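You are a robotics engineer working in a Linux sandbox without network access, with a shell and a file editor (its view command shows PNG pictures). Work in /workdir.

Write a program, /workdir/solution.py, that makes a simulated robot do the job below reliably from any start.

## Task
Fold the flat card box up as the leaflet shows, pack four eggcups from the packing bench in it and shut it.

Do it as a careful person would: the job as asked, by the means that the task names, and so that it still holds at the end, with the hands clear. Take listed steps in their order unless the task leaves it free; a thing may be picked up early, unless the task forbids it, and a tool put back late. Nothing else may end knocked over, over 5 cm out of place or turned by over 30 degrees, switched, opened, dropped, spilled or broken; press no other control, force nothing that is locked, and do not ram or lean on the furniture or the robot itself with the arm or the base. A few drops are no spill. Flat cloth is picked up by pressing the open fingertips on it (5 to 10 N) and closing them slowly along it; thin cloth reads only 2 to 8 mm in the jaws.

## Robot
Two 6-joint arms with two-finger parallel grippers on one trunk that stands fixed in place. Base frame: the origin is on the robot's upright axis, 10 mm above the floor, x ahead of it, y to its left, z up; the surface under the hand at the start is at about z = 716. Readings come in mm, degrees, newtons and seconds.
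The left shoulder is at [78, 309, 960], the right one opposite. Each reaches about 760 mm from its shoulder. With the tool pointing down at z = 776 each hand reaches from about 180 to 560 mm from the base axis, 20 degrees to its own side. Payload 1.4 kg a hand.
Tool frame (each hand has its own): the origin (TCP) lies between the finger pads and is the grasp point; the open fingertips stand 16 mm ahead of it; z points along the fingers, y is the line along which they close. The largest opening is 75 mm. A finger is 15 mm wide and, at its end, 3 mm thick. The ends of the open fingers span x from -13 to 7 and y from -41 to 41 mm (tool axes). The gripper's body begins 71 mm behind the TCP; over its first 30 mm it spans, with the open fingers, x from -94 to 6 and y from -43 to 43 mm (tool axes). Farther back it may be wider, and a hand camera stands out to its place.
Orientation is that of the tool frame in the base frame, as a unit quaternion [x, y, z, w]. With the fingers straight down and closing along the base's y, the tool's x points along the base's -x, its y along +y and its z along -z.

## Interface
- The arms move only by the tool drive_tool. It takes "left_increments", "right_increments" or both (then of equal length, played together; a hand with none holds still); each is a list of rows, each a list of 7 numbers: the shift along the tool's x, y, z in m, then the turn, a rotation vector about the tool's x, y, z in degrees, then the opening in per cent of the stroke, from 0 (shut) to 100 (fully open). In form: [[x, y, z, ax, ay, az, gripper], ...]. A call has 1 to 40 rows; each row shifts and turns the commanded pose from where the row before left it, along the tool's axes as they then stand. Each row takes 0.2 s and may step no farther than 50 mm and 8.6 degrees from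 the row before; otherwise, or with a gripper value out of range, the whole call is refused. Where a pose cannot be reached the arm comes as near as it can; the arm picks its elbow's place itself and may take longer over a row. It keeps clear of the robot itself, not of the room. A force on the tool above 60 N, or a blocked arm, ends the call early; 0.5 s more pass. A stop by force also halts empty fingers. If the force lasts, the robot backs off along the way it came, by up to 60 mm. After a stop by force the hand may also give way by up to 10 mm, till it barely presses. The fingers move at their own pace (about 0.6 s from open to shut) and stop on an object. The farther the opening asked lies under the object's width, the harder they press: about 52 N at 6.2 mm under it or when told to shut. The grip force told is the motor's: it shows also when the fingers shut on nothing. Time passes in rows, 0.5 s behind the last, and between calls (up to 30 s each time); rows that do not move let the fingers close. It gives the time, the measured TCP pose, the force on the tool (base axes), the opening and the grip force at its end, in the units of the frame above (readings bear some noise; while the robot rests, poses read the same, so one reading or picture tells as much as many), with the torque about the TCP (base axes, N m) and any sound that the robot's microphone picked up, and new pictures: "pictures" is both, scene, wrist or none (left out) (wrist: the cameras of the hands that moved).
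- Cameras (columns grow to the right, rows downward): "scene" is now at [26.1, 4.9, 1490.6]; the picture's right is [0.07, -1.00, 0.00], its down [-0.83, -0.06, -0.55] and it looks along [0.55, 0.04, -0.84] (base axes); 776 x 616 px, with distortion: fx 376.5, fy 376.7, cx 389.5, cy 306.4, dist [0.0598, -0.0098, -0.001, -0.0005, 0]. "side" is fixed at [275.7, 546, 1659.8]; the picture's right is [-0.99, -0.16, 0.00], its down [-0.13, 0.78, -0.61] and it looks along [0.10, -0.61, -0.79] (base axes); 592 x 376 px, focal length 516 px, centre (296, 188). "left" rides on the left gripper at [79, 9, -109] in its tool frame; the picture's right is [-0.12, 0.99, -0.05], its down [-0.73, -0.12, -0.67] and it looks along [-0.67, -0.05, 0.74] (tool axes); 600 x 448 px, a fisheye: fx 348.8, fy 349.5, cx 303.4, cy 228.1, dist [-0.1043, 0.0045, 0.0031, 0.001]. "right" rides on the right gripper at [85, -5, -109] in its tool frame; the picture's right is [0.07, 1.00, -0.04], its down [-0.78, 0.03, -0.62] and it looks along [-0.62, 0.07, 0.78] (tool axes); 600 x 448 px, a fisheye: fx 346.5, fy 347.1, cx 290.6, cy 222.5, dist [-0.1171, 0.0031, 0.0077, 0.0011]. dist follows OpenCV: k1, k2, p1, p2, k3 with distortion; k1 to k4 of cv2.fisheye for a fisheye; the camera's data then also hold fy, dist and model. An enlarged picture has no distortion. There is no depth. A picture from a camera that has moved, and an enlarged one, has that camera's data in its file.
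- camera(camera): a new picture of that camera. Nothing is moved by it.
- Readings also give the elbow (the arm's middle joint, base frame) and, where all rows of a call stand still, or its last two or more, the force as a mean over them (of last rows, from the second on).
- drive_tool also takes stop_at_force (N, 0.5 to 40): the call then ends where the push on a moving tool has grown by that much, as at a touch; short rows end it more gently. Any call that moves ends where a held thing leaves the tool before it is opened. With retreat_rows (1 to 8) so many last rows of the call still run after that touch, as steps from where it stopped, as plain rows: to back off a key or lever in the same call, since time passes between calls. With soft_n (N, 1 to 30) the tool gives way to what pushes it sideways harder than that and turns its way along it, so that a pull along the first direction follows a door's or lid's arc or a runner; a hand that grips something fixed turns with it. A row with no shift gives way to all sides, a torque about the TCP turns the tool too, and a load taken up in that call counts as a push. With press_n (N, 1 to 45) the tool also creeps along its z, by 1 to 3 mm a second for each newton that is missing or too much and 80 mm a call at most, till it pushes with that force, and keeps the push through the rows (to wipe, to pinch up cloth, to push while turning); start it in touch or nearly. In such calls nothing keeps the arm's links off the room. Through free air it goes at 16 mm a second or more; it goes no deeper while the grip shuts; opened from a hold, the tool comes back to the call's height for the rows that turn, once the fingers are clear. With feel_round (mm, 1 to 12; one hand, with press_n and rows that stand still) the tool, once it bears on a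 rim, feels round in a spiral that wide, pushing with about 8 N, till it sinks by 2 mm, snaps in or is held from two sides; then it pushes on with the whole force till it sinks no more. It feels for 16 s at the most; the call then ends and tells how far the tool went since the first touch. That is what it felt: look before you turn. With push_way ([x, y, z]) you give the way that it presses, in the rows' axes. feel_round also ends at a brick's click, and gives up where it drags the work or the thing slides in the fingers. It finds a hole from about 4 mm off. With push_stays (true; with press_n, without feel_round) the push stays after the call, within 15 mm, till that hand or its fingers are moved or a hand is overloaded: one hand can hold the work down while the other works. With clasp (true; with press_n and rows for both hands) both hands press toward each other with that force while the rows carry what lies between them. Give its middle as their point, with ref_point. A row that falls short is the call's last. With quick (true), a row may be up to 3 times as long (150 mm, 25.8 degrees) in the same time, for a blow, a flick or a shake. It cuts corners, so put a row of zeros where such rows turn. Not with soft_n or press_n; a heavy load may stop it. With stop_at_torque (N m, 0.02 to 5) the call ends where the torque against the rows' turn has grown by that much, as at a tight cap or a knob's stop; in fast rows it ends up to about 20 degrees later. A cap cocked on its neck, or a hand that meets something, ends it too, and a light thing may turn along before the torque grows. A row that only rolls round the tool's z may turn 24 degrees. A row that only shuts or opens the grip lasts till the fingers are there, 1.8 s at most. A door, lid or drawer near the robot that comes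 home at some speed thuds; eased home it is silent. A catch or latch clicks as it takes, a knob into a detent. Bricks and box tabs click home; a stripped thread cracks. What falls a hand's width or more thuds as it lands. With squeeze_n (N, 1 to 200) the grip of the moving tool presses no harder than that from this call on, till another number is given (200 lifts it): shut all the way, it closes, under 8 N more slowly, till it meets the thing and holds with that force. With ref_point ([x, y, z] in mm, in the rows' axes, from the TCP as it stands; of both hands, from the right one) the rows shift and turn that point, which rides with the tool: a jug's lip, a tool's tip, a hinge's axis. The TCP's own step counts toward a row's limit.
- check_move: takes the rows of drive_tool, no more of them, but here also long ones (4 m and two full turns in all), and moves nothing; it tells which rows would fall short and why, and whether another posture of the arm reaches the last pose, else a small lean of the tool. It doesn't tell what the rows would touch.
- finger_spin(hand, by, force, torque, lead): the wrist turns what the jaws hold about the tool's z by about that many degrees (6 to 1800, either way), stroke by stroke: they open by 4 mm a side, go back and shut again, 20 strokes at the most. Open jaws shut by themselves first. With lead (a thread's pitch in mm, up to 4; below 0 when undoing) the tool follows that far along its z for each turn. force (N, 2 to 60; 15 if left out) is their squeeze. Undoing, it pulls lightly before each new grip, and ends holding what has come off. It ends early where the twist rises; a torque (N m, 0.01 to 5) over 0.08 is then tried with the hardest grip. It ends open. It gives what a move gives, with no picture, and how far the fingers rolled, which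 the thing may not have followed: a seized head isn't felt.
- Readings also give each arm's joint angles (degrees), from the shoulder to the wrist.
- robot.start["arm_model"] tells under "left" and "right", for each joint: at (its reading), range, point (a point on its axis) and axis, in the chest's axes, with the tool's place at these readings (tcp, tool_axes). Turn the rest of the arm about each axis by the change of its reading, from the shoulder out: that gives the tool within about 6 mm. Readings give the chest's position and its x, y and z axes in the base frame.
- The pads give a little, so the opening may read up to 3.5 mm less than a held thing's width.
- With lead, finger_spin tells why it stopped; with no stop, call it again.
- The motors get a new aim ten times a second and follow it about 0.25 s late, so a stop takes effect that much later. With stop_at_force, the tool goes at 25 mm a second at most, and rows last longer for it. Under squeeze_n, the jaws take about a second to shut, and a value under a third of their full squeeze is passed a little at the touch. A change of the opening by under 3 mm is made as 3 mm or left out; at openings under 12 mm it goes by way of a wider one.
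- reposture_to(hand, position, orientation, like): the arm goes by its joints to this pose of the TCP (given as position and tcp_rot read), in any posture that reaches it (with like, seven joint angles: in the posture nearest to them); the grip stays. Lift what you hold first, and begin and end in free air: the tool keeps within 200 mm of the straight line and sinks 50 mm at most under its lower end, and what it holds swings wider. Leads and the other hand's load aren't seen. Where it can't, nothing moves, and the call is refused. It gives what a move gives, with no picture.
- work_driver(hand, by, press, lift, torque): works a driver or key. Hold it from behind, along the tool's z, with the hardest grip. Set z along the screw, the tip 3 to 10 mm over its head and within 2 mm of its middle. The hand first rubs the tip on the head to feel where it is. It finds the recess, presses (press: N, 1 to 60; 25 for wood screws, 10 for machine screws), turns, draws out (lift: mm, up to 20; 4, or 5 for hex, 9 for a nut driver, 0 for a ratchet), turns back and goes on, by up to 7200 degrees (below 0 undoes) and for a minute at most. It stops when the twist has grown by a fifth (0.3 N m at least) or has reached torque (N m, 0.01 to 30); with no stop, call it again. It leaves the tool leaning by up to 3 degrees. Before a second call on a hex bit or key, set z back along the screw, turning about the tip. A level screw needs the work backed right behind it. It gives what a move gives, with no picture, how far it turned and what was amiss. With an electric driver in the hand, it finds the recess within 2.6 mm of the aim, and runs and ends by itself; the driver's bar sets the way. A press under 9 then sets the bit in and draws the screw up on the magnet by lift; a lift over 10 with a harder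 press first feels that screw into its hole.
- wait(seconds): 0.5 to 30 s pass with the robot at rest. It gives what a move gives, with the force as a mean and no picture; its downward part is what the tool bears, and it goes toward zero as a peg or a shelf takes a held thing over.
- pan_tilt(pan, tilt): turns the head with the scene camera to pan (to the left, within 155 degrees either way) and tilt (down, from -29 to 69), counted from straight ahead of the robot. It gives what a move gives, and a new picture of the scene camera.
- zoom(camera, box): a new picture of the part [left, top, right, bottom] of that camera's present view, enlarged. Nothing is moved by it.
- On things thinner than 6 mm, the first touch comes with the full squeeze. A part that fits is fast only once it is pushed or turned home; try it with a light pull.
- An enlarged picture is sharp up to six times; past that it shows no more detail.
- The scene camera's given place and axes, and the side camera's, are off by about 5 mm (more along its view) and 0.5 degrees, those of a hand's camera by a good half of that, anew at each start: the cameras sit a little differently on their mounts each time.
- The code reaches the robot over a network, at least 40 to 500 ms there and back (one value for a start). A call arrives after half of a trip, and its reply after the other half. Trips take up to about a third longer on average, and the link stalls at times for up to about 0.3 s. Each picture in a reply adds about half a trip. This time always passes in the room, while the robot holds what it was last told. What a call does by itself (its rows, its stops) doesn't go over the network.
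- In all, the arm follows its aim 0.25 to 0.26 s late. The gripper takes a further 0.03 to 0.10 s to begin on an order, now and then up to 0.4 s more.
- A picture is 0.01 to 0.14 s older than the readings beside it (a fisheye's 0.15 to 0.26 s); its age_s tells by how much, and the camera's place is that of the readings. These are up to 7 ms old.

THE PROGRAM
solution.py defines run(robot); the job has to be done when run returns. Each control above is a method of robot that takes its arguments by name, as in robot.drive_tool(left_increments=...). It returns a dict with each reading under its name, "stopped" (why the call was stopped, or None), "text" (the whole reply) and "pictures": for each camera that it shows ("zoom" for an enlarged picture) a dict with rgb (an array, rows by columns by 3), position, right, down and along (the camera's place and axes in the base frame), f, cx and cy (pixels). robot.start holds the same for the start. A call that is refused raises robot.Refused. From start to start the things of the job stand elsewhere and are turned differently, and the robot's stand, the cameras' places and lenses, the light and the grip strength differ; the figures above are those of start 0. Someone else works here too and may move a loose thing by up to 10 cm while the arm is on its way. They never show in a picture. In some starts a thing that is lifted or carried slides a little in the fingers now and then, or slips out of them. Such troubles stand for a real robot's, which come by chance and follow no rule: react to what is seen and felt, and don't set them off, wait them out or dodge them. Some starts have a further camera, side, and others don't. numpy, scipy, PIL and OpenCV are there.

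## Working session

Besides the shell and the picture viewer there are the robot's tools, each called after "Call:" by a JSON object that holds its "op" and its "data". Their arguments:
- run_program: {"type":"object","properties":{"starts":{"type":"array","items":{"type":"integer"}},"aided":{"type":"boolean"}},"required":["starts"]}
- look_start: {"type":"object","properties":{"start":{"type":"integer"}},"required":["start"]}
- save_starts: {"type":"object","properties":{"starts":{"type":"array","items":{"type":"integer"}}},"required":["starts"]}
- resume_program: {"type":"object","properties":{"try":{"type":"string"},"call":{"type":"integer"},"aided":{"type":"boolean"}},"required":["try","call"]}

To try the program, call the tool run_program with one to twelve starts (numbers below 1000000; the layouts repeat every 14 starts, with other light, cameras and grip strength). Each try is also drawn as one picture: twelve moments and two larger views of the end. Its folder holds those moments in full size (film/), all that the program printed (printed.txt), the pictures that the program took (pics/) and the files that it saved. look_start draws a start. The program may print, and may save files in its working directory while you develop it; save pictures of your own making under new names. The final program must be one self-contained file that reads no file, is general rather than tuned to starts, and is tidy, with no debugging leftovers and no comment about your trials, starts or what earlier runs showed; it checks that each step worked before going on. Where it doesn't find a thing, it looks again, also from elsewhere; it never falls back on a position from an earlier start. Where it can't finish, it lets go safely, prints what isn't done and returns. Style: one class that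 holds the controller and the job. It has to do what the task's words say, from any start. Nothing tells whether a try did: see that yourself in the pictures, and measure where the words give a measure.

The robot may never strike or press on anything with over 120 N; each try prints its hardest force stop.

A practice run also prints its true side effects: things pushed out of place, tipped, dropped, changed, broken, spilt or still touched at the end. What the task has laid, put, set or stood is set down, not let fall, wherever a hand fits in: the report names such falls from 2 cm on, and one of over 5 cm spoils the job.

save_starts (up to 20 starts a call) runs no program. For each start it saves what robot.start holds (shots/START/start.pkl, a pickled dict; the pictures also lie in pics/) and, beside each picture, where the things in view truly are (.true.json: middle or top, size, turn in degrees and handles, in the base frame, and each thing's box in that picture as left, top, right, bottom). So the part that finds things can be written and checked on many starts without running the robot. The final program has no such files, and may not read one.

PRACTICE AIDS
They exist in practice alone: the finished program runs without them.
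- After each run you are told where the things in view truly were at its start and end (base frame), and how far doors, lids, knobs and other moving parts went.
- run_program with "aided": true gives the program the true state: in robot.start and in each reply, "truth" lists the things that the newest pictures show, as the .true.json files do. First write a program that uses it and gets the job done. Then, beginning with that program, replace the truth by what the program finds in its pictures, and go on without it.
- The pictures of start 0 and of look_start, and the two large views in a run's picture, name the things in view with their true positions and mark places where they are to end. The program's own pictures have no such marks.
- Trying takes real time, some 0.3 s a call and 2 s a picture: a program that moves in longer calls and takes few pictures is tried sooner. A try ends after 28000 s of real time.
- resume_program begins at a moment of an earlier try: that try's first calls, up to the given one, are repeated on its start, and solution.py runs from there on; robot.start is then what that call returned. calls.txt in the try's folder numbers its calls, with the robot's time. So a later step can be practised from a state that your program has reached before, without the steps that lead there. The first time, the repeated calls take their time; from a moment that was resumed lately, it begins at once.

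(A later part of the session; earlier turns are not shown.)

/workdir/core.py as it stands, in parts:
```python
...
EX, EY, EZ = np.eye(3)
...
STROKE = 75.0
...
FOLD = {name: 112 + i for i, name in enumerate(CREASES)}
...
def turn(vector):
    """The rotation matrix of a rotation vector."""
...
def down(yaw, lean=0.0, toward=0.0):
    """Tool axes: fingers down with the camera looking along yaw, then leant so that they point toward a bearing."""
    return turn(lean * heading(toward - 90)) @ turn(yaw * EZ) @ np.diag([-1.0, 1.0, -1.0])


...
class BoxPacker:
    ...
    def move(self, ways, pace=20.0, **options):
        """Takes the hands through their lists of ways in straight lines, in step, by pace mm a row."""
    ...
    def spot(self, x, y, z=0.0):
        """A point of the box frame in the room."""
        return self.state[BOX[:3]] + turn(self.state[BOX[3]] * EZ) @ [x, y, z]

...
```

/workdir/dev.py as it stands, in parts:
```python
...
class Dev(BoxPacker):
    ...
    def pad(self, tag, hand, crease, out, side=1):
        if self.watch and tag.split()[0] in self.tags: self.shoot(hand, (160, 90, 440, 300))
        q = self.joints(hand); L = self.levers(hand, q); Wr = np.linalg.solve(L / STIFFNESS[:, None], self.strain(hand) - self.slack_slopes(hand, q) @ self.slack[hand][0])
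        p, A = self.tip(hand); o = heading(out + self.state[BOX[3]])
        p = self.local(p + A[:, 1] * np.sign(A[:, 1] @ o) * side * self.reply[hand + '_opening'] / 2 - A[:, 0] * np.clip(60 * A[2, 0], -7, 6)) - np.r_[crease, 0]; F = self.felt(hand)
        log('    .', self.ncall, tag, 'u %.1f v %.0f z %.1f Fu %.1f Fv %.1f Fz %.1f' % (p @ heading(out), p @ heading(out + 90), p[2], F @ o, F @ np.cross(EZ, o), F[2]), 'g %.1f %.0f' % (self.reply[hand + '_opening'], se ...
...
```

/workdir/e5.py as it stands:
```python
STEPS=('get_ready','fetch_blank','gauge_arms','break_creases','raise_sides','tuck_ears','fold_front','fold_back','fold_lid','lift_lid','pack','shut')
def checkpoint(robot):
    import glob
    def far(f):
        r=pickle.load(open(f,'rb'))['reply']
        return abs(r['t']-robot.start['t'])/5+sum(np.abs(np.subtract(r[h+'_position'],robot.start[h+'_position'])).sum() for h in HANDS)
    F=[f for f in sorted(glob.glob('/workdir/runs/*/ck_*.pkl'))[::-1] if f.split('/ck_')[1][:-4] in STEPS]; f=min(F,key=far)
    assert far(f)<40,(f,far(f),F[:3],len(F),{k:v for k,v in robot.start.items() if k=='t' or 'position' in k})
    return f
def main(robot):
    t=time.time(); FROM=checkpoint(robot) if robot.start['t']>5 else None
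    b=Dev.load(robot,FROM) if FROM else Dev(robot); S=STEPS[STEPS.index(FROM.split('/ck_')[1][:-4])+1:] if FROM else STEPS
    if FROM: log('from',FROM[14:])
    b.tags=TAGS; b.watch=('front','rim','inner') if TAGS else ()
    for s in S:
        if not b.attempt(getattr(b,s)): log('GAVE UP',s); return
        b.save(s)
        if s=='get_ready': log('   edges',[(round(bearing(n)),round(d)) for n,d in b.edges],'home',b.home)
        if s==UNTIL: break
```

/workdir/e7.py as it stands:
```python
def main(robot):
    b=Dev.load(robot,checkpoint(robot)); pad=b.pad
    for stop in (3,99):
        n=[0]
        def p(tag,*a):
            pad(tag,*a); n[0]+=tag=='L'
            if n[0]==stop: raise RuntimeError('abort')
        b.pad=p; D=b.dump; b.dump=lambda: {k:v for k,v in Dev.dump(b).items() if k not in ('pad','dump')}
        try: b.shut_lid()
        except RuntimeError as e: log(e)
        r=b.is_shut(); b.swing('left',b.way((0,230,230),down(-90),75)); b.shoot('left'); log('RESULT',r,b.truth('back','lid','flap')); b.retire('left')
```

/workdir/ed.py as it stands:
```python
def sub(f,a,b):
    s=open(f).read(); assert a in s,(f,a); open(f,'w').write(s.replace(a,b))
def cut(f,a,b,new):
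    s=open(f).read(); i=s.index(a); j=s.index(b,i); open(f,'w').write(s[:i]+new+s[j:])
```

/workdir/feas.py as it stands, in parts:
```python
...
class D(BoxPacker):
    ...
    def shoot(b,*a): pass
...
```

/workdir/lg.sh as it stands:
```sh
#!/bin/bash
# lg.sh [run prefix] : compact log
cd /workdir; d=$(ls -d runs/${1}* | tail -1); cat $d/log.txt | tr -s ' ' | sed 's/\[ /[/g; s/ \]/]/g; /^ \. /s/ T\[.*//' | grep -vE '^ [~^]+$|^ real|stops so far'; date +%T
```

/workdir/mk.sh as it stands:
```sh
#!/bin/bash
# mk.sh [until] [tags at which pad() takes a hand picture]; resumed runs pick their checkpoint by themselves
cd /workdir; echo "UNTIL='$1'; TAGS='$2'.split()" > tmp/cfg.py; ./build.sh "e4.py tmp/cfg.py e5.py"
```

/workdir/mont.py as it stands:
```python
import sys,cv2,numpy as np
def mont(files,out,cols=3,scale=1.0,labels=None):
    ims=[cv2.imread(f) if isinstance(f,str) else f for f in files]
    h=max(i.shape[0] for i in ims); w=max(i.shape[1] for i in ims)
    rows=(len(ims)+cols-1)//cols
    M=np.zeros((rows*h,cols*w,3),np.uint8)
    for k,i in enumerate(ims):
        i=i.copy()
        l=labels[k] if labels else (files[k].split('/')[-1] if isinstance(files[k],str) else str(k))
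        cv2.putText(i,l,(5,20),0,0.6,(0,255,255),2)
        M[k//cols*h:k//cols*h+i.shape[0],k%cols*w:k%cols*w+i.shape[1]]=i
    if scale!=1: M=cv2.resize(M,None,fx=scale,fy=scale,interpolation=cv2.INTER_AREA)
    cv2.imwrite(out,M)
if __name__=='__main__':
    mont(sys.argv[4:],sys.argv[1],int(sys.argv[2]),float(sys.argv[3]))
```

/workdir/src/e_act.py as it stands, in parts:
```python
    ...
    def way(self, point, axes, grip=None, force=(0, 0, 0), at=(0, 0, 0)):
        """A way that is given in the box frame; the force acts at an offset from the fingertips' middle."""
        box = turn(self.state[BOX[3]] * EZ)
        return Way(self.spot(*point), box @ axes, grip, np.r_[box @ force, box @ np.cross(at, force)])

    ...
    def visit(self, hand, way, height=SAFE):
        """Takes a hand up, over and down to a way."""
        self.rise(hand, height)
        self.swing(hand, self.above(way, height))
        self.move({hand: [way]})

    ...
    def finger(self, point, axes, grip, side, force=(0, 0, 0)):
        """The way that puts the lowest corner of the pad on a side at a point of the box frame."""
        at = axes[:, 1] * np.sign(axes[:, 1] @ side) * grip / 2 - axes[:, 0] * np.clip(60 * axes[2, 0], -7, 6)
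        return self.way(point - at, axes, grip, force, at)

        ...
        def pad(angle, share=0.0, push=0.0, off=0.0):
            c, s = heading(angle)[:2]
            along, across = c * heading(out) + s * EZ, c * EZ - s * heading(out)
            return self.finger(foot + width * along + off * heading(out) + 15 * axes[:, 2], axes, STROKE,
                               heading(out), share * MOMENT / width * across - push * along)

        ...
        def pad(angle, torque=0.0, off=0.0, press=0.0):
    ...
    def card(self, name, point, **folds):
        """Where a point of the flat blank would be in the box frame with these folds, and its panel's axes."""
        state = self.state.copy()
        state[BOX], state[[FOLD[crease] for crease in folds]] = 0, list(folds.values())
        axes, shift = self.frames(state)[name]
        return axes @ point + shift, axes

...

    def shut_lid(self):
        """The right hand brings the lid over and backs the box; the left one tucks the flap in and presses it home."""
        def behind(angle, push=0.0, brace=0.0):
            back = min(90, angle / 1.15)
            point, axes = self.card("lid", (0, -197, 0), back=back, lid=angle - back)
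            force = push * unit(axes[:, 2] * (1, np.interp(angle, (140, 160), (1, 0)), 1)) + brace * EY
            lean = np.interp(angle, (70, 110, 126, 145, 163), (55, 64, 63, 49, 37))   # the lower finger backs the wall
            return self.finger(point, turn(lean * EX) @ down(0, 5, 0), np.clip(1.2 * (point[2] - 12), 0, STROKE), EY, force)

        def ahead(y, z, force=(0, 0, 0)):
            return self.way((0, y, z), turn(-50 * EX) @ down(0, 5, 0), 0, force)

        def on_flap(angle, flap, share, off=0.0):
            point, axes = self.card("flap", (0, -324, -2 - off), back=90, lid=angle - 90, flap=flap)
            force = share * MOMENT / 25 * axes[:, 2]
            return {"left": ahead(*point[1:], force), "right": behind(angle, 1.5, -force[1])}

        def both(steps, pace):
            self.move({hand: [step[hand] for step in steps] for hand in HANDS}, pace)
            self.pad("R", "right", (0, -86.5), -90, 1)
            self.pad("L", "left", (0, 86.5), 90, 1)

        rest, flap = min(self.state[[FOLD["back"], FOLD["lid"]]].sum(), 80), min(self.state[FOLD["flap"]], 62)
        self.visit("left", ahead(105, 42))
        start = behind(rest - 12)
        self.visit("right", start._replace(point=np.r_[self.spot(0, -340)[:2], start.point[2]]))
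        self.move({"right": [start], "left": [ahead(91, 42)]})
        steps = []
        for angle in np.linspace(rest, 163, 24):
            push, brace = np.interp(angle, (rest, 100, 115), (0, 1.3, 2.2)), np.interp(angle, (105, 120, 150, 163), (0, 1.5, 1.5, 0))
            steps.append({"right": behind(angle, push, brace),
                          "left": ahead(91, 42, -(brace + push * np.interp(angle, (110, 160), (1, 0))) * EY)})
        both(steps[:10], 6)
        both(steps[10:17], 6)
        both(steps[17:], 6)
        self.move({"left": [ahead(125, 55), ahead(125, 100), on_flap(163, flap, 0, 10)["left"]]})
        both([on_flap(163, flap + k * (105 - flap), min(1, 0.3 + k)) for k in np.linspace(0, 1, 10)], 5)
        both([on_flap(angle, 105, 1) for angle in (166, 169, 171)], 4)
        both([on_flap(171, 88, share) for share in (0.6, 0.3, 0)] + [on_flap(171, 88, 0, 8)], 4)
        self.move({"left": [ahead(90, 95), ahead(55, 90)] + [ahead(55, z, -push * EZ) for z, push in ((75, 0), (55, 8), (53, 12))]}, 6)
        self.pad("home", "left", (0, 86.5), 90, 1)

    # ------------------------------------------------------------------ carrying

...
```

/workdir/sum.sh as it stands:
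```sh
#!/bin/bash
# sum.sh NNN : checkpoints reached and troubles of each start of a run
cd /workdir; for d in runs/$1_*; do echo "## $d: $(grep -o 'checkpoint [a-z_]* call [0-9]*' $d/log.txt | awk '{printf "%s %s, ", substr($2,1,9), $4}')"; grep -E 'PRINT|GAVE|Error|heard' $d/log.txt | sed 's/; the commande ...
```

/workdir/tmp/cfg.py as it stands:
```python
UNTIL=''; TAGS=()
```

```bash
cd /workdir && cat > tmp/ed1.py <<'EOF'
from ed import *
f='src/e_act.py'
cut(f,'    def shut_lid','    # ------------------------------------------------------------------ carrying','''    def shut_lid(self):
        """The right hand brings the lid over; the left one backs the box, guides the flap in and presses it home."""
        def behind(angle, push=0.0, press=0.0):
            back = min(90, angle / 1.15)
            point, _ = self.card("lid", (0, -197, 0), back=back, lid=angle - back)
            lean = np.interp(angle, (70, 110, 126, 145, 163), (55, 64, 63, 49, 37))  # the lower finger backs the wall
            return self.finger(point, turn(lean * EX) @ down(0, 5, 0), np.clip(1.2 * (point[2] - 12), 0, STROKE), EY,
                               (0, push, -press))

        def ahead(y, z, lean, push=0.0, press=0.0):
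            return self.way((0, y, z), turn(-lean * EX) @ down(0, 5, 0), 0, (0, -push, -press))

        def both(left, right, pace):
            self.move({"left": left, "right": right}, pace)
            self.pad("R", "right", (0, -86.5), -90, 1)
            self.pad("L", "left", (0, 86.5), 90, 1)

        angles = np.linspace(min(self.state[FOLD["back"]] + self.state[FOLD["lid"]], 80) - 12, 149, 25)
        pushes = np.interp(angles, (angles[2], 100, 120, 140, 149), (0, 1.3, 3.2, 3, 1))
        self.visit("left", ahead(105, 42, 50))
        self.visit("right", behind(angles[0])._replace(point=self.spot(0, -340, 60)))
        self.move({"right": [behind(23)._replace(point=self.spot(0, -330, 30))]})
        both([ahead(91, 42, 50)], [behind(angles[0])], 15)
        both([ahead(91, 42, 50, push) for push in pushes],
             [behind(angle, push, max(0, angle - 90) / 40) for angle, push in zip(angles, pushes)], 6)
        self.move({"left": [ahead(130, 50, 50), ahead(130, 63, 20), ahead(105, 63, 20)]}, 12)
        both([ahead(90, 63, 20, 2), ahead(70, 63, 20, 3.5)], [behind(149, 3, 2), behind(149, 4, 3)], 4)
        both([ahead(70, 63, 20, 3.5), ahead(70, 61, 20, 3.5)], [behind(156, 4, 7), behind(163, 4, 10)], 2)
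        both([ahead(72, 59, 20, 3), ahead(75, 59, 20, 2)], [behind(170, 3, 12), behind(175, 2, 13)], 2)
        both([ahead(80, 63, 25), ahead(95, 68, 30)], [behind(178, 0, 13), behind(178, 0, 6)], 4)
        both([ahead(90, 95, 40), ahead(55, 90, 40), ahead(55, 75, 40), ahead(55, 55, 40, 0, 8), ahead(55, 53, 40, 0, 12)],
             [behind(178, 0, 4)], 6)

''')
sub('e7.py','(3,99)','(99,)'); sub('e7.py','pad=b.pad',"pad=b.pad; b.tags=('L',); b.watch=('back','lid','flap')")
sub('dev.py','self.shoot(hand, (160, 90, 440, 300))',"self.shoot(hand, None if tag == 'L' else (160, 90, 440, 300))")
EOF
./py tmp/ed1.py;  ./build.sh "e4.py tmp/cfg.py e5.py e7.py"; ./py feas.py 370,-5,0 435,-15,0 | sed 's/[a-z_]*:AIM[-0-9]* *//g'
```

```text
370.0 -5.0 0.0 prise:-4t prise:-4t 
435.0 -15.0 0.0
```

Call:
{"op": "resume_program", "data": {"try": "072_start13", "call": 654, "aided": true}}

```text
start 13: the program ran to its end; ended at 1808 s after 28 calls; force stops 0; side effects: none; picture: runs/075_start13/film.png
truly, at the start (base frame, mm): flat card box middle [487.0, -184.0, 732.0], turned -170.0 degrees; eggcup middle [511.0, 118.0, 747.0], turned 149.0 degrees; flat card box inside top [487.0, -185.0, 733.0], turned -170.0 degrees; eggcup middle [407.0, 168.0, 747.0], turned 98.0 degrees; eggcup middle [422.0, 57.0, 747.0], turned 38.0 degrees; eggcup middle [669.0, 100.0, 747.0], turned -159.0 degrees; flat card box right front ear middle [362.0, -92.0, 732.0], turned to -0.0 degrees (shut 90.0, open 0.0); flat card box right side middle [381.0, -203.0, 732.0], turned to 0.0 degrees (shut 90.0, open 0.0); flat card box front wall middle [467.0, -73.0, 732.0], turned to -0.0 degrees (shut 90.0, open 0.0); flat card box wall top middle [462.0, -45.0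, 732.0], turned to -0.0 degrees (shut 90.0, open 0.0); flat card box inner wall middle [457.0, -17.0, 732.0], turned to -0.0 degrees (shut 90.0, open 0.0); flat card box right back ear middle [401.0, -313.0, 732.0], turned to 0.0 degrees (shut 90.0, open 0.0); flat card box left front ear middle [572.0, -54.0, 732.0], turned to -0.0 degrees (shut 90.0, open 0.0); flat card box back wall middle [507.0, -294.0, 732.0], turned to -0.0 degrees (shut 90.0, open 0.0); flat card box left side middle [592.0, -165.0, 732.0], turned to -0.0 degrees (shut 90.0, open 0.0); flat card box right lid wing middle [431.0, -420.0, 732.0], turned to 0.0 degrees (shut 90.0, open 0.0)
truly, at the end (base frame, mm): flat card box middle [436.0, 2.0, 732.0], turned -180.0 degrees; eggcup middle [402.0, -35.0, 750.0], turned 165.0 degrees; flat card box inside top [436.0, 1.0, 733.0], turned -180.0 degrees; eggcup middle [476.0, -35.0, 750.0], turned 69.0 degrees; eggcup middle [399.0, 30.0, 750.0], turned 8.0 degrees; eggcup middle [473.0, 31.0, 750.0], turned 141.0 degrees; paperweight middle [418.0, 745.0, 776.0], turned -36.0 degrees; folded green t-shirt middle [389.0, 785.0, 760.0]; folded green t-shirt middle [391.0, 776.0, 740.0]
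truly, parts that move: flat card box right front ear turns from 90 (shut) to 0 (open) degrees: -0 at the start, -0 to 89.6 on the way, 89.6 at the end; flat card box right side turns from 90 (shut) to 0 (open) degrees: 0 at the start, 0 to 89.7 on the way, 89.7 at the end; flat card box front wall turns from 90 (shut) to 0 (open) degrees: -0 at the start, -0 to 89.6 on the way, 89.6 at the end; flat card box wall top turns from 90 (shut) to 0 (open) degrees: -0 at the start, -0 to 78.2 on the way, 78.2 at the end; flat card box inner wall turns from 90 (shut) to 0 (open) degrees: -0 at the start, -0 to 100.9 on the way, 100.9 at the end; flat card box right back ear turns from 90 (shut) to 0 (open) degrees: 0 at the start, 0 to 91.1 on the way, 90.1 at the end; flat card box left front ear turns from 90 (shut) to 0 (open) degrees: -0 at the start, -0 to -0 on the way, -0 at the end; flat card box back wall turns from 90 (shut) to 0 (open) degrees: -0 at the start, -0 to 90.5 on the way, 88.1 at the end
```

```bash
cd /workdir && ./lg.sh 075 | tail -5 | cut -c1-170; grep ' [RL] u' runs/075*/log.txt | tr -s ' '| sed 's/ g [0-9. ]*//' | paste - - ; ./py mont.py tmp/a.jpg 3 0.6 $(ls runs/075*/p*_left.jpg | tail -n +2 | head -6)
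```

```text
 . 674 L u -25.1 v 4 z 49.6 Fu -1.5 Fv -0.1 Fz -12.0 g 0.0 43
 lid (88, 80, 80) 139 221 [91.2 91. 80.]
 lid (88, 94, 85) 159 220 [88.4 93.8 85.]
RESULT True T[436 2 732 0 t0] back=88.1? lid=94.6 flap=85.2
02:41:00
 . 660 R u 123.0 v -0 z 12.7 Fu 1.1 Fv -0.5 Fz 0.8T[436 -10 732 0 t0] back=33.0 lid=4.5 flap=61.8	 . 661 L u 5.5 v 5 z 40.1 Fu -0.9 Fv -0.4 Fz -0.8T[436 -10 732 0 t0] back=33.0 lid=4.5 flap=61.8
 . 662 R u -2.7 v -1 z 30.5 Fu 0.0 Fv -0.2 Fz -1.8T[436 -10 732 0 t0] back=90.5 lid=58.3 flap=61.7	 . 663 L u 0.5 v 4 z 40.3 Fu 0.5 Fv 0.3 Fz 0.2T[436 -10 732 0 t0] back=90.5 lid=58.3 flap=61.7
 . 665 R u -2.4 v -1 z 31.7 Fu -2.9 Fv -0.1 Fz -2.7T[436 -10 732 0 t0] back=90.5 lid=56.8 flap=94.1	 . 666 L u -18.4 v 4 z 58.3 Fu -2.8 Fv 0.4 Fz 0.3T[436 -10 732 0 t0] back=90.5 lid=56.8 flap=94.1
 . 667 R u -3.4 v -1 z 29.3 Fu -3.3 Fv 0.2 Fz -10.0T[436 -10 732 0 t0] back=90.5 lid=71.4 flap=107.7	 . 668 L u -17.5 v 5 z 52.3 Fu -2.5 Fv 0.4 Fz 1.6T[436 -10 732 0 t0] back=90.5 lid=71.4 flap=107.7
 . 669 R u -5.1 v -2 z 26.0 Fu -4.3 Fv 0.6 Fz -13.6T[436 -7 734 0 t1] back=87.0 lid=88.4 flap=105.9	 . 670 L u -13.9 v 5 z 49.5 Fu -0.3 Fv 0.7 Fz 3.3T[436 -7 734 0 t1] back=87.0 lid=88.4 flap=105.9
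 . 671 R u -13.5 v -2 z 26.1 Fu -0.8 Fv 0.3 Fz -5.4T[436 2 732 0 t0] back=87.3 lid=89.4 flap=89.6	 . 672 L u 7.2 v -1 z 67.8 Fu 0.1 Fv 0.7 Fz -0.1T[436 2 732 0 t0] back=87.3 lid=89.4 flap=89.6
 . 673 R u -14.4 v -1 z 22.1 Fu -0.3 Fv 0.3 Fz -2.5T[436 2 732 0 t0] back=88.9 lid=93.5 flap=86.5	 . 674 L u -25.1 v 4 z 49.6 Fu -1.5 Fv -0.1 Fz -12.0T[436 2 732 0 t0] back=88.9 lid=93.5 flap=86.5
```

View /workdir/tmp/a.jpg

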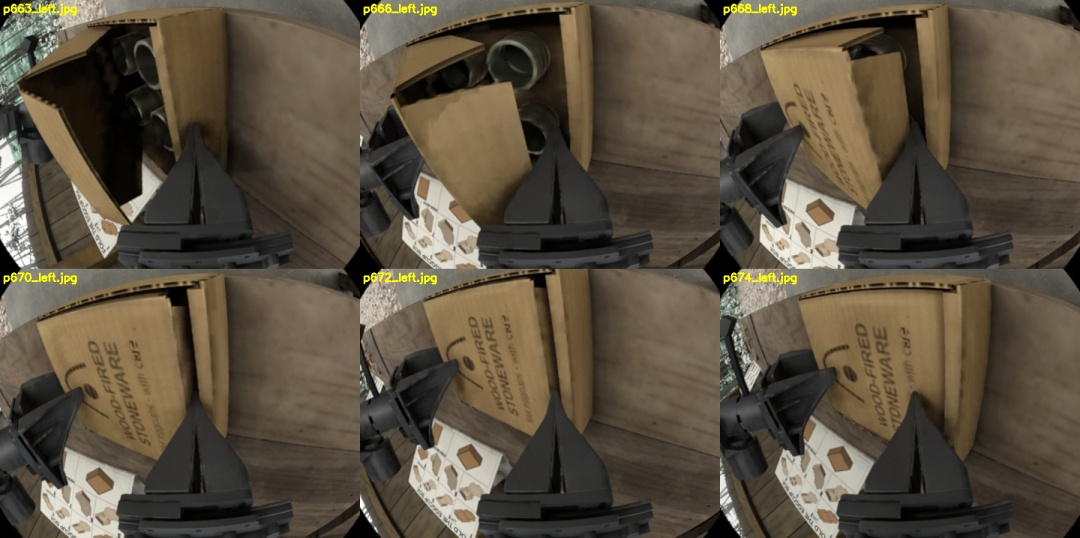

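```bash
cd /workdir && cat > tmp/ed1.py <<'EOF'
from ed import *
f='src/e_act.py'
cut(f,'        self.move({"left": [ahead(130, 50, 50)','        both([ahead(90, 95, 40)','''        self.move({"left": [ahead(130, 50, 50), ahead(130, 68, 20), ahead(105, 68, 20)]}, 12)
        both([ahead(90, 68, 20, 2), ahead(70, 68, 20, 3.5)], [behind(149, 3, 2), behind(149, 4, 3)], 4)
        both([ahead(70, 67, 20, 3.5), ahead(70, 65, 20, 3.5, -1)], [behind(156, 4, 7), behind(163, 4, 10)], 2)
        both([ahead(72, 63, 20, 3, -2), ahead(74, 62, 20, 2, -2)], [behind(170, 3, 12), behind(175, 1, 13)], 2)
        both([ahead(76, 68, 20, 1, -1), ahead(88, 78, 25)], [behind(176, 0, 13), behind(176, 0, 6)], 3)
''')
sub(f,'[behind(178, 0, 4)], 6)','[behind(176, 0, 4)], 6)')
EOF
./py tmp/ed1.py; ./mk.sh; ./py feas.py 398,-5,0 | sed 's/[a-z_]*:AIM[-0-9]* *//g'
```

```text
398.0 -5.0 0.0 prise:-1t 
```

Call:
{"op": "run_program", "data": {"starts": [140,141,142,143,144,145,146], "aided": true}}

```text
start 140: the program ran to its end; ended at 1436 s after 509 calls; force stops 0; side effects: none; picture: runs/076_start140/film.png
truly, at the start (base frame, mm): flat card box middle [380.0, -240.0, 717.0], turned 163.0 degrees; eggcup middle [298.0, 67.0, 732.0], turned -6.0 degrees; flat card box inside top [379.0, -241.0, 718.0], turned 163.0 degrees; eggcup middle [331.0, 156.0, 732.0], turned 34.0 degrees; eggcup middle [510.0, 174.0, 732.0], turned -155.0 degrees; eggcup middle [404.0, 65.0, 732.0], turned 135.0 degrees; flat card box right side middle [277.0, -208.0, 717.0], turned to -0.0 degrees (shut 90.0, open 0.0); flat card box right front ear middle [310.0, -101.0, 717.0], turned to -0.0 degrees (shut 90.0, open 0.0); flat card box front wall middle [412.0, -132.0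, 717.0], turned to -0.0 degrees (shut 90.0, open 0.0); flat card box wall top middle [421.0, -105.0, 717.0], turned to -0.0 degrees (shut 90.0, open 0.0); flat card box right back ear middle [245.0, -315.0, 717.0], turned to 0.0 degrees (shut 90.0, open 0.0); flat card box inner wall middle [429.0, -77.0, 717.0], turned to -0.0 degrees (shut 90.0, open 0.0); flat card box back wall middle [347.0, -347.0, 717.0], turned to -0.0 degrees (shut 90.0, open 0.0); flat card box left side middle [482.0, -271.0, 717.0], turned to -0.0 degrees (shut 90.0, open 0.0); flat card box left front ear middle [515.0, -163.0, 717.0], turned to -0.0 degrees (shut 90.0, open 0.0); flat card box right lid wing middle [222.0, -424.0, 717.0], turned to 0.0 degrees (shut 90.0, open 0.0)
truly, at the end (base frame, mm): flat card box middle [374.0, 158.0, 717.0], turned 173.0 degrees; eggcup middle [603.0, 285.0, 732.0], turned -140.0 degrees; flat card box inside top [374.0, 157.0, 719.0], turned 173.0 degrees; eggcup middle [602.0, 205.0, 732.0], turned 149.0 degrees; eggcup middle [596.0, 126.0, 732.0], turned 62.0 degrees; eggcup middle [608.0, 51.0, 732.0], turned 21.0 degrees; paperweight middle [386.0, 797.0, 761.0], turned -19.0 degrees; folded green t-shirt middle [346.0, 827.0, 745.0]; folded green t-shirt middle [351.0, 820.0, 725.0]; flat card box wall top middle [389.0, 275.0, 761.0], turned to 36.9 degrees (shut 90.0, open 0.0); flat card box right front ear middle [333.0, 249.0, 743.0], turned to 87.1 degrees (shut 90.0, open 0.0); flat card box inner wall middle [386.0, 251.0, 771.0], turned to 75.1 degrees (shut 90.0, open 0.0); flat card box front wall middle [387.0, 260.0, 737.0], turned to 52.3 degrees (shut 90.0, open 0.0)
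truly, parts that move: flat card box right side turns from 90 (shut) to 0 (open) degrees: -0 at the start, -0 to 158.5 on the way, 89.6 at the end; flat card box right front ear turns from 90 (shut) to 0 (open) degrees: -0 at the start, -70.6 to 148.7 on the way, 87.1 at the end; flat card box front wall turns from 90 (shut) to 0 (open) degrees: -0 at the start, -0.1 to 90.6 on the way, 52.3 at the end; flat card box wall top turns from 90 (shut) to 0 (open) degrees: -0 at the start, -0 to 69.3 on the way, 36.9 at the end; flat card box right back ear turns from 90 (shut) to 0 (open) degrees: 0 at the start, -70.6 to 146.4 on the way, 85 at the end; flat card box inner wall turns from 90 (shut) to 0 (open) degrees: -0 at the start, -0 to 129.5 on the way, 75.1 at the end; flat card box back wall turns from 90 (shut) to 0 (open) degrees: -0 at the start, -1.6 to 0.6 on the way, -0 at the end; flat card box left side turns from 90 (shut) to 0 (open) degrees: -0 at the start, -0 to 159.7 on the way, 90.3 at the end

start 141: the program ran to its end; ended at 1413 s after 559 calls; force stops 0; side effects: none; picture: runs/076_start141/film.png
truly, at the start (base frame, mm): flat card box middle [502.0, -292.0, 727.0], turned 178.0 degrees; eggcup middle [479.0, 212.0, 742.0], turned 57.0 degrees; flat card box inside top [502.0, -293.0, 729.0], turned 178.0 degrees; eggcup middle [606.0, 88.0, 742.0], turned -120.0 degrees; eggcup middle [367.0, 42.0, 742.0], turned 15.0 degrees; eggcup middle [595.0, -27.0, 742.0], turned 171.0 degrees; flat card box right front ear middle [399.0, -175.0, 727.0], turned to -0.0 degrees (shut 90.0, open 0.0); flat card box right side middle [395.0, -288.0, 727.0], turned to -0.0 degrees (shut 90.0, open 0.0); flat card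 box front wall middle [506.0, -179.0, 727.0], turned to -0.0 degrees (shut 90.0, open 0.0); flat card box wall top middle [507.0, -151.0, 727.0], turned to -0.0 degrees (shut 90.0, open 0.0); flat card box inner wall middle [508.0, -122.0, 727.0], turned to -0.0 degrees (shut 90.0, open 0.0); flat card box right back ear middle [391.0, -399.0, 727.0], turned to 0.0 degrees (shut 90.0, open 0.0); flat card box back wall middle [498.0, -404.0, 727.0], turned to -0.0 degrees (shut 90.0, open 0.0); flat card box left front ear middle [613.0, -183.0, 727.0], turned to -0.0 degrees (shut 90.0, open 0.0); flat card box left side middle [609.0, -296.0, 727.0], turned to -0.0 degrees (shut 90.0, open 0.0); flat card box right lid wing middle [397.0, -511.0, 727.0], turned to 0.0 degrees (shut 90.0, open 0.0)
truly, at the end (base frame, mm): flat card box middle [393.0, -4.0, 727.0], turned 180.0 degrees; eggcup middle [587.0, 299.0, 742.0], turned -160.0 degrees; flat card box inside top [393.0, -6.0, 729.0], turned 180.0 degrees; eggcup middle [596.0, 218.0, 742.0], turned 57.0 degrees; eggcup middle [649.0, 366.0, 742.0], turned 61.0 degrees; eggcup middle [606.0, 88.0, 742.0], turned -120.0 degrees; folded green t-shirt middle [283.0, 816.0, 755.0]; paperweight middle [333.0, 810.0, 772.0], turned 12.0 degrees; folded green t-shirt middle [291.0, 812.0, 735.0]; flat card box lid flap middle [392.0, -311.0, 798.0], turned to 25.1 degrees (shut 90.0, open 0.0); flat card box right lid wing middle [297.0, -219.0, 765.0], turned to 21.8 degrees (shut 90.0, open 0.0)
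truly, parts that move: flat card box right front ear turns from 90 (shut) to 0 (open) degrees: -0 at the start, -69.4 to 147.8 on the way, 89.6 at the end; flat card box right side turns from 90 (shut) to 0 (open) degrees: -0 at the start, -0 to 158.1 on the way, 88.9 at the end; flat card box front wall turns from 90 (shut) to 0 (open) degrees: -0 at the start, -0.1 to 90.6 on the way, 89.5 at the end; flat card box wall top turns from 90 (shut) to 0 (open) degrees: -0 at the start, -0 to 82.6 on the way, 81.6 at the end; flat card box inner wall turns from 90 (shut) to 0 (open) degrees: -0 at the start, -0 to 128.9 on the way, 97.5 at the end; flat card box right back ear turns from 90 (shut) to 0 (open) degrees: 0 at the start, -69.4 to 147.6 on the way, 85.2 at the end; flat card box back wall turns from 90 (shut) to 0 (open) degrees: -0 at the start, -1.2 to 4.8 on the way, 3.7 at the end; flat card box left front ear turns from 90 (shut) to 0 (open) degrees: -0 at the start, -31.4 to 150.6 on the way, 89.6 at the end

start 142: the program ran to its end; ended at 1550 s after 558 calls; force stops 0; side effects: none; picture: runs/076_start142/film.png
truly, at the start (base frame, mm): flat card box middle [516.0, -275.0, 723.0], turned -163.0 degrees; eggcup middle [452.0, 43.0, 738.0], turned 128.0 degrees; flat card box inside top [516.0, -276.0, 724.0], turned -163.0 degrees; eggcup middle [344.0, 107.0, 738.0], turned 99.0 degrees; eggcup middle [565.0, 139.0, 738.0], turned -137.0 degrees; eggcup middle [380.0, -12.0, 738.0], turned -2.0 degrees; flat card box right front ear middle [380.0, -199.0, 723.0], turned to -0.0 degrees (shut 90.0, open 0.0); flat card box inner wall middle [465.0, -113.0, 723.0], turned to -0.0 degrees (shut 90.0, open 0.0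); flat card box wall top middle [474.0, -140.0, 723.0], turned to -0.0 degrees (shut 90.0, open 0.0); flat card box right side middle [413.0, -307.0, 723.0], turned to -0.0 degrees (shut 90.0, open 0.0); flat card box front wall middle [482.0, -167.0, 723.0], turned to -0.0 degrees (shut 90.0, open 0.0); flat card box left front ear middle [584.0, -135.0, 723.0], turned to -0.0 degrees (shut 90.0, open 0.0); flat card box right back ear middle [447.0, -413.0, 723.0], turned to 0.0 degrees (shut 90.0, open 0.0); flat card box left side middle [618.0, -243.0, 723.0], turned to -0.0 degrees (shut 90.0, open 0.0); flat card box back wall middle [549.0, -382.0, 723.0], turned to -0.0 degrees (shut 90.0, open 0.0)
truly, at the end (base frame, mm): flat card box middle [401.0, -14.0, 723.0], turned -178.0 degrees; eggcup middle [607.0, 290.0, 738.0], turned -121.0 degrees; flat card box inside top [401.0, -16.0, 724.0], turned -178.0 degrees; eggcup middle [602.0, 212.0, 738.0], turned 138.0 degrees; eggcup middle [598.0, 132.0, 738.0], turned 12.0 degrees; eggcup middle [612.0, 57.0, 738.0], turned 98.0 degrees; paperweight middle [301.0, 673.0, 767.0], turned -51.0 degrees; folded green t-shirt middle [284.0, 720.0, 751.0]; folded green t-shirt middle [284.0, 711.0, 731.0]; flat card box lid flap middle [410.0, -334.0, 732.0], turned to 26.1 degrees (shut 90.0, open 0.0); flat card box right lid wing middle [312.0, -240.0, 729.0], turned to 19.6 degrees (shut 90.0, open 0.0)
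truly, parts that move: flat card box right front ear turns from 90 (shut) to 0 (open) degrees: -0 at the start, -71.2 to 7 on the way, 6 at the end; flat card box inner wall turns from 90 (shut) to 0 (open) degrees: -0 at the start, -0 to 46.5 on the way, 28.1 at the end; flat card box wall top turns from 90 (shut) to 0 (open) degrees: -0 at the start, -1.4 to 13.2 on the way, -0.4 at the end; flat card box right side turns from 90 (shut) to 0 (open) degrees: -0 at the start, -0 to 158.6 on the way, 76.2 at the end; flat card box front wall turns from 90 (shut) to 0 (open) degrees: -0 at the start, -0.1 to 0.6 on the way, 0.6 at the end; flat card box left front ear turns from 90 (shut) to 0 (open) degrees: -0 at the start, -28.7 to 148.6 on the way, 86.1 at the end; flat card box right back ear turns from 90 (shut) to 0 (open) degrees: 0 at the start, -71.2 to 148.3 on the way, 85.6 at the end; flat card box left side turns from 90 (shut) to 0 (open) degrees: -0 at the start, -0 to 147 on the way, 86.2 at the end

start 143: the program ran to its end; ended at 1354 s after 496 calls; force stops 0; side effects: none; picture: runs/076_start143/film.png
truly, at the start (base frame, mm): flat card box middle [494.0, -183.0, 720.0], turned -155.0 degrees; eggcup middle [443.0, 238.0, 736.0], turned 50.0 degrees; flat card box inside top [494.0, -184.0, 722.0], turned -155.0 degrees; eggcup middle [379.0, 94.0, 736.0], turned 10.0 degrees; eggcup middle [639.0, 196.0, 736.0], turned -111.0 degrees; eggcup middle [530.0, 103.0, 736.0], turned -171.0 degrees; flat card box right front ear middle [349.0, -126.0, 720.0], turned to -0.0 degrees (shut 90.0, open 0.0); flat card box right side middle [397.0, -228.0, 720.0], turned to -0.0 degrees (shut 90.0, open 0.0); flat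 card box front wall middle [446.0, -81.0, 720.0], turned to -0.0 degrees (shut 90.0, open 0.0); flat card box wall top middle [434.0, -55.0, 720.0], turned to -0.0 degrees (shut 90.0, open 0.0); flat card box inner wall middle [422.0, -29.0, 720.0], turned to -0.0 degrees (shut 90.0, open 0.0); paperweight middle [292.0, 732.0, 764.0], turned -45.0 degrees; flat card box right back ear middle [444.0, -329.0, 720.0], turned to 0.0 degrees (shut 90.0, open 0.0); flat card box left front ear middle [543.0, -36.0, 720.0], turned to -0.0 degrees (shut 90.0, open 0.0); folded green t-shirt middle [268.0, 775.0, 748.0]; flat card box back wall middle [541.0, -284.0, 720.0], turned to -0.0 degrees (shut 90.0, open 0.0)
truly, at the end (base frame, mm): flat card box middle [376.0, 227.0, 720.0], turned 176.0 degrees; eggcup middle [410.0, 378.0, 736.0], turned -141.0 degrees; flat card box inside top [376.0, 225.0, 722.0], turned 176.0 degrees; eggcup middle [484.0, 324.0, 736.0], turned 73.0 degrees; eggcup middle [571.0, 353.0, 736.0], turned 54.0 degrees; eggcup middle [639.0, 196.0, 736.0], turned -111.0 degrees; paperweight middle [292.0, 732.0, 764.0], turned -45.0 degrees; folded green t-shirt middle [268.0, 775.0, 748.0]; folded green t-shirt middle [269.0, 766.0, 728.0]; flat card box right front ear middle [329.0, 314.0, 746.0], turned to 89.9 degrees (shut 90.0, open 0.0); flat card box wall top middle [382.0, 310.0, 772.0], turned to 83.8 degrees (shut 90.0, open 0.0); flat card box front wall middle [382.0, 314.0, 746.0], turned to 89.5 degrees (shut 90.0, open 0.0); flat card box inner wall middle [382.0, 306.0, 747.0], turned to 95.3 degrees (shut 90.0, open 0.0); flat card box left front ear middle [435.0, 306.0, 746.0], turned to 89.9 degrees (shut 90.0, open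 0.0); flat card box right side middle [294.0, 233.0, 746.0], turned to 88.8 degrees (shut 90.0, open 0.0)
truly, parts that move: flat card box right front ear turns from 90 (shut) to 0 (open) degrees: -0 at the start, -44.1 to 146.1 on the way, 89.9 at the end; flat card box right side turns from 90 (shut) to 0 (open) degrees: -0 at the start, -0 to 150.9 on the way, 88.8 at the end; flat card box front wall turns from 90 (shut) to 0 (open) degrees: -0 at the start, -0.1 to 90.6 on the way, 89.5 at the end; flat card box wall top turns from 90 (shut) to 0 (open) degrees: -0 at the start, -0 to 85.9 on the way, 83.8 at the end; flat card box inner wall turns from 90 (shut) to 0 (open) degrees: -0 at the start, -0.5 to 125.9 on the way, 95.3 at the end; flat card box right back ear turns from 90 (shut) to 0 (open) degrees: 0 at the start, -44.1 to 145.6 on the way, 68.4 at the end; flat card box left front ear turns from 90 (shut) to 0 (open) degrees: -0 at the start, -27.9 to 145.6 on the way, 89.9 at the end; flat card box back wall turns from 90 (shut) to 0 (open) degrees: -0 at the start, -0.9 to 0.1 on the way, -0 at the end

start 144: the program ran to its end; ended at 1638 s after 647 calls; force stops 1, the hardest at 60 N; side effects: none; picture: runs/076_start144/film.png
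truly, at the start (base frame, mm): flat card box middle [351.0, -161.0, 718.0], turned 171.0 degrees; eggcup middle [532.0, 34.0, 735.0], turned -174.0 degrees; flat card box inside top [351.0, -163.0, 720.0], turned 171.0 degrees; eggcup middle [316.0, 134.0, 735.0], turned 69.0 degrees; eggcup middle [448.0, 103.0, 735.0], turned 138.0 degrees; eggcup middle [262.0, 31.0, 735.0], turned -32.0 degrees; flat card box right side middle [245.0, -144.0, 718.0], turned to -0.0 degrees (shut 90.0, open 0.0); flat card box front wall middle [369.0, -50.0, 718.0], turned to -0.0 degrees (shut 90.0, open 0.0); flat card box right front ear middle [263.0, -33.0, 718.0], turned to -0.0 degrees (shut 90.0, open 0.0); flat card box inner wall middle [377.0, 7.0, 718.0], turned to -0.0 degrees (shut 90.0, open 0.0); flat card box wall top middle [373.0, -22.0, 718.0], turned to -0.0 degrees (shut 90.0, open 0.0); flat card box back wall middle [334.0, -272.0, 718.0], turned to -0.0 degrees (shut 90.0, open 0.0); flat card box right back ear middle [228.0, -255.0, 718.0], turned to 0.0 degrees (shut 90.0, open 0.0); flat card box left side middle [457.0, -178.0, 718.0], turned to -0.0 degrees (shut 90.0, open 0.0); flat card box left front ear middle [474.0, -66.0, 718.0], turned to -0.0 degrees (shut 90.0, open 0.0); flat card box left back ear middle [440.0, -288.0, 718.0], turned to 0.0 degrees (shut 90.0, open 0.0)
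truly, at the end (base frame, mm): flat card box middle [383.0, 3.0, 718.0], turned 180.0 degrees; eggcup middle [420.0, 36.0, 738.0], turned -144.0 degrees; flat card box inside top [383.0, 1.0, 720.0], turned 180.0 degrees; eggcup middle [418.0, -32.0, 738.0], turned 167.0 degrees; eggcup middle [345.0, -33.0, 738.0], turned 98.0 degrees; eggcup middle [347.0, 36.0, 738.0], turned 11.0 degrees; paperweight middle [307.0, 731.0, 763.0], turned -19.0 degrees; folded green t-shirt middle [267.0, 758.0, 746.0]; folded green t-shirt middle [271.0, 751.0, 726.0]
truly, parts that move: flat card box right side turns from 90 (shut) to 0 (open) degrees: -0 at the start, -0 to 158.2 on the way, 89.7 at the end; flat card box front wall turns from 90 (shut) to 0 (open) degrees: -0 at the start, -0.1 to 90.6 on the way, 89.4 at the end; flat card box right front ear turns from 90 (shut) to 0 (open) degrees: -0 at the start, -69.7 to 148.6 on the way, 89.6 at the end; flat card box inner wall turns from 90 (shut) to 0 (open) degrees: -0 at the start, -0 to 130.2 on the way, 91.7 at the end; flat card box wall top turns from 90 (shut) to 0 (open) degrees: -0 at the start, -0 to 89.2 on the way, 87.4 at the end; flat card box back wall turns from 90 (shut) to 0 (open) degrees: -0 at the start, -2.5 to 90.5 on the way, 87.6 at the end; flat card box right back ear turns from 90 (shut) to 0 (open) degrees: 0 at the start, -69.7 to 149.2 on the way, 89.4 at the end; flat card box left side turns from 90 (shut) to 0 (open) degrees: -0 at the start, -0 to 160.3 on the way, 89.9 at the end

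start 145: the program ran to its end; ended at 648 s after 228 calls; force stops 0; side effects: cup box inner is still touched; picture: runs/076_start145/film.png
truly, at the start (base frame, mm): flat card box middle [358.0, -174.0, 717.0], turned -148.0 degrees; eggcup middle [311.0, 59.0, 733.0], turned -15.0 degrees; flat card box inside top [359.0, -175.0, 718.0], turned -148.0 degrees; eggcup middle [422.0, 51.0, 733.0], turned 126.0 degrees; eggcup middle [281.0, 148.0, 733.0], turned 67.0 degrees; eggcup middle [370.0, 160.0, 733.0], turned -125.0 degrees; flat card box front wall middle [299.0, -78.0, 717.0], turned to -0.0 degrees (shut 90.0, open 0.0); flat card box wall top middle [284.0, -53.0, 717.0], turned to -0.0 degrees (shut 90.0, open 0.0); flat card box inner wall middle [269.0, -29.0, 717.0], turned to -0.0 degrees (shut 90.0, open 0.0); flat card box left front ear middle [390.0, -22.0, 717.0], turned to -0.0 degrees (shut 90.0, open 0.0); flat card box right front ear middle [208.0, -134.0, 717.0], turned to -0.0 degrees (shut 90.0, open 0.0); flat card box left side middle [449.0, -117.0, 717.0], turned to -0.0 degrees (shut 90.0, open 0.0); flat card box right side middle [267.0, -230.0, 717.0], turned to 0.0 degrees (shut 90.0, open 0.0); flat card box back wall middle [417.0, -269.0, 717.0], turned to -0.0 degrees (shut 90.0, open 0.0); flat card box left back ear middle [508.0, -212.0, 717.0], turned to 0.0 degrees (shut 90.0, open 0.0); flat card box right back ear middle [326.0, -325.0, 717.0], turned to 0.0 degrees (shut 90.0, open 0.0)
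truly, at the end (base frame, mm): flat card box middle [-30.0, -290.0, 80.0], turned -9.0 degrees; eggcup middle [414.0, 355.0, 733.0], turned 171.0 degrees; flat card box inside top [-30.0, -291.0, 78.0], turned -9.0 degrees; eggcup middle [337.0, 359.0, 733.0], turned -79.0 degrees; eggcup middle [493.0, 355.0, 733.0], turned 45.0 degrees; eggcup middle [570.0, 352.0, 733.0], turned 141.0 degrees; folded green t-shirt middle [143.0, 785.0, 745.0]; saucer middle [427.0, 740.0, 728.0], turned 53.0 degrees
truly, parts that move: flat card box front wall turns from 90 (shut) to 0 (open) degrees: -0 at the start, -0 to 0.3 on the way, 0 at the end; flat card box wall top turns from 90 (shut) to 0 (open) degrees: -0 at the start, -0 to -0 on the way, -0 at the end; flat card box inner wall turns from 90 (shut) to 0 (open) degrees: -0 at the start, -0 to -0 on the way, -0 at the end; flat card box left front ear turns from 90 (shut) to 0 (open) degrees: -0 at the start, -0 to -0 on the way, -0 at the end; flat card box right front ear turns from 90 (shut) to 0 (open) degrees: -0 at the start, -0 to -0 on the way, -0 at the end; flat card box left side turns from 90 (shut) to 0 (open) degrees: -0 at the start, -0 to 99.6 on the way, 51.2 at the end; flat card box right side turns from 90 (shut) to 0 (open) degrees: 0 at the start, 0 to 0.2 on the way, 0.2 at the end; flat card box back wall turns from 90 (shut) to 0 (open) degrees: -0 at the start, -0 to 4.7 on the way, 0 at the end

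start 146: the program ran to its end; ended at 1734 s after 680 calls; force stops 0; side effects: none; picture: runs/076_start146/film.png
truly, at the start (base frame, mm): flat card box middle [439.0, -276.0, 720.0], turned -158.0 degrees; eggcup middle [508.0, -35.0, 735.0], turned 118.0 degrees; flat card box inside top [439.0, -278.0, 722.0], turned -158.0 degrees; eggcup middle [390.0, 91.0, 735.0], turned 72.0 degrees; eggcup middle [507.0, 83.0, 735.0], turned -160.0 degrees; eggcup middle [368.0, -44.0, 735.0], turned -20.0 degrees; flat card box right front ear middle [297.0, -213.0, 720.0], turned to -0.0 degrees (shut 90.0, open 0.0); flat card box front wall middle [396.0, -172.0, 720.0], turned to -0.0 degrees (shut 90.0, open 0.0); flat card box wall top middle [385.0, -146.0, 720.0], turned to -0.0 degrees (shut 90.0, open 0.0); flat card box inner wall middle [374.0, -119.0, 720.0], turned to -0.0 degrees (shut 90.0, open 0.0); flat card box right side middle [339.0, -317.0, 720.0], turned to -0.0 degrees (shut 90.0, open 0.0); paperweight middle [355.0, 709.0, 765.0], turned -6.0 degrees; flat card box left front ear middle [495.0, -131.0, 720.0], turned to -0.0 degrees (shut 90.0, open 0.0); flat card box left side middle [538.0, -235.0, 720.0], turned to -0.0 degrees (shut 90.0, open 0.0); folded green t-shirt middle [309.0, 727.0, 748.0]; folded green t-shirt middle [315.0, 721.0, 728.0]
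truly, at the end (base frame, mm): flat card box middle [398.0, 11.0, 720.0], turned -179.0 degrees; eggcup middle [431.0, 39.0, 738.0], turned -171.0 degrees; flat card box inside top [398.0, 10.0, 722.0], turned -179.0 degrees; eggcup middle [363.0, -32.0, 738.0], turned -132.0 degrees; eggcup middle [439.0, -32.0, 738.0], turned 104.0 degrees; eggcup middle [369.0, 39.0, 738.0], turned 40.0 degrees; paperweight middle [355.0, 709.0, 765.0], turned -6.0 degrees; folded green t-shirt middle [309.0, 727.0, 748.0]; folded green t-shirt middle [315.0, 721.0, 728.0]
truly, parts that move: flat card box right front ear turns from 90 (shut) to 0 (open) degrees: -0 at the start, -69.6 to 145.9 on the way, 89.6 at the end; flat card box front wall turns from 90 (shut) to 0 (open) degrees: -0 at the start, -0.1 to 90.6 on the way, 89.4 at the end; flat card box wall top turns from 90 (shut) to 0 (open) degrees: -0 at the start, -0.5 to 87.7 on the way, 86.1 at the end; flat card box inner wall turns from 90 (shut) to 0 (open) degrees: -0 at the start, -0 to 124.9 on the way, 93.1 at the end; flat card box right side turns from 90 (shut) to 0 (open) degrees: -0 at the start, -0 to 158.2 on the way, 89.7 at the end; flat card box left front ear turns from 90 (shut) to 0 (open) degrees: -0 at the start, -31.1 to 144.7 on the way, 89.6 at the end; flat card box left side turns from 90 (shut) to 0 (open) degrees: -0 at the start, -0 to 147.6 on the way, 89.7 at the end; flat card box right back ear turns from 90 (shut) to 0 (open) degrees: 0 at the start, -69.6 to 147.4 on the way, 89.4 at the end
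```

```bash
cd /workdir; ./sum.sh 076 5
```

```text
## runs/076_start140: get_ready 79, fetch_bla 158, gauge_arm 210, break_cre 297, raise_sid 357, tuck_ears 413, 
 3 trying to raise the front wall and roll the inner wall into its slots: left hand out of reach, approached as far as the arm can @ ['fold_front', 'latch_hem', 'move', 'pl
 1 GAVE UP fold_front
## runs/076_start141: get_ready 69, fetch_bla 165, gauge_arm 217, break_cre 302, raise_sid 353, tuck_ears 409, fold_fron 445, 
 1 >> 443 heard: click, click
 3 trying to fold the back wall: the back does not stay folded @ ['fold_back', 'lift_lid', 'fold']
 1 GAVE UP fold_back
## runs/076_start142: get_ready 80, fetch_bla 176, gauge_arm 228, break_cre 313, raise_sid 364, tuck_ears 420, 
 3 trying to raise the front wall and roll the inner wall into its slots: the front does not stay folded @ ['fold_front', 'fold']
 1 GAVE UP fold_front
## runs/076_start143: get_ready 69, fetch_bla 131, gauge_arm 183, break_cre 268, raise_sid 319, tuck_ears 375, 
 1 trying to raise the front wall and roll the inner wall into its slots: left hand out of reach, approached as far as the arm can @ ['fold_front', 'latch_hem', 'move', 'pl
 1 >> 442 heard: click, click
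 2 trying to raise the front wall and roll the inner wall into its slots: left hand out of reach, approached as far as the arm can @ ['fold_front', 'latch_hem', 'move', 'pl
 1 GAVE UP fold_front
## runs/076_start144: get_ready 79, fetch_bla 155, gauge_arm 207, break_cre 294, raise_sid 353, tuck_ears 409, fold_fron 444, fold_back 467, fold_lid 552, lift_lid 577, pack 627, shut 647, 
 1 folding the far side: stopped in row 2 (right hand): the force on the tool passed its limit at 60 N (the readings are from after the stop) @ ['act', 'prise', 'move', 'pl
 1 >> 441 heard: click, click
 1 folding the back: the box is not to be seen @ ['pin', 'survey', 'look', 'seek_box']
## runs/076_start145: get_ready 79, 
 1 trying to slide the blank between the hands: the far side does not stay folded @ ['fetch_blank', 'break_crease', 'fold']
 1 folding the far side: right hand out of reach, approached as far as the arm can @ ['act', 'prise', 'move', 'play', 'play']
 1 >> 214 heard: thud, thud
 1 trying to slide the blank between the hands: right hand out of reach, approached as far as the arm can @ ['fetch_blank', 'break_crease', 'fold', 'let_go', 'retire', 'swi
 1 folding the far side: the box is not where it was @ ['act', 'prise']
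## runs/076_start146: get_ready 89, fetch_bla 151, gauge_arm 203, break_cre 300, raise_sid 339, tuck_ears 395, fold_fron 432, fold_back 455, fold_lid 538, lift_lid 563, pack 623, 
 1 >> 430 heard: click, click
 1 folding the back: the box is not to be seen @ ['pin', 'survey', 'look', 'seek_box']
 3 trying to shut the lid: the lid does not stay shut @ ['shut']
 1 GAVE UP shut
```

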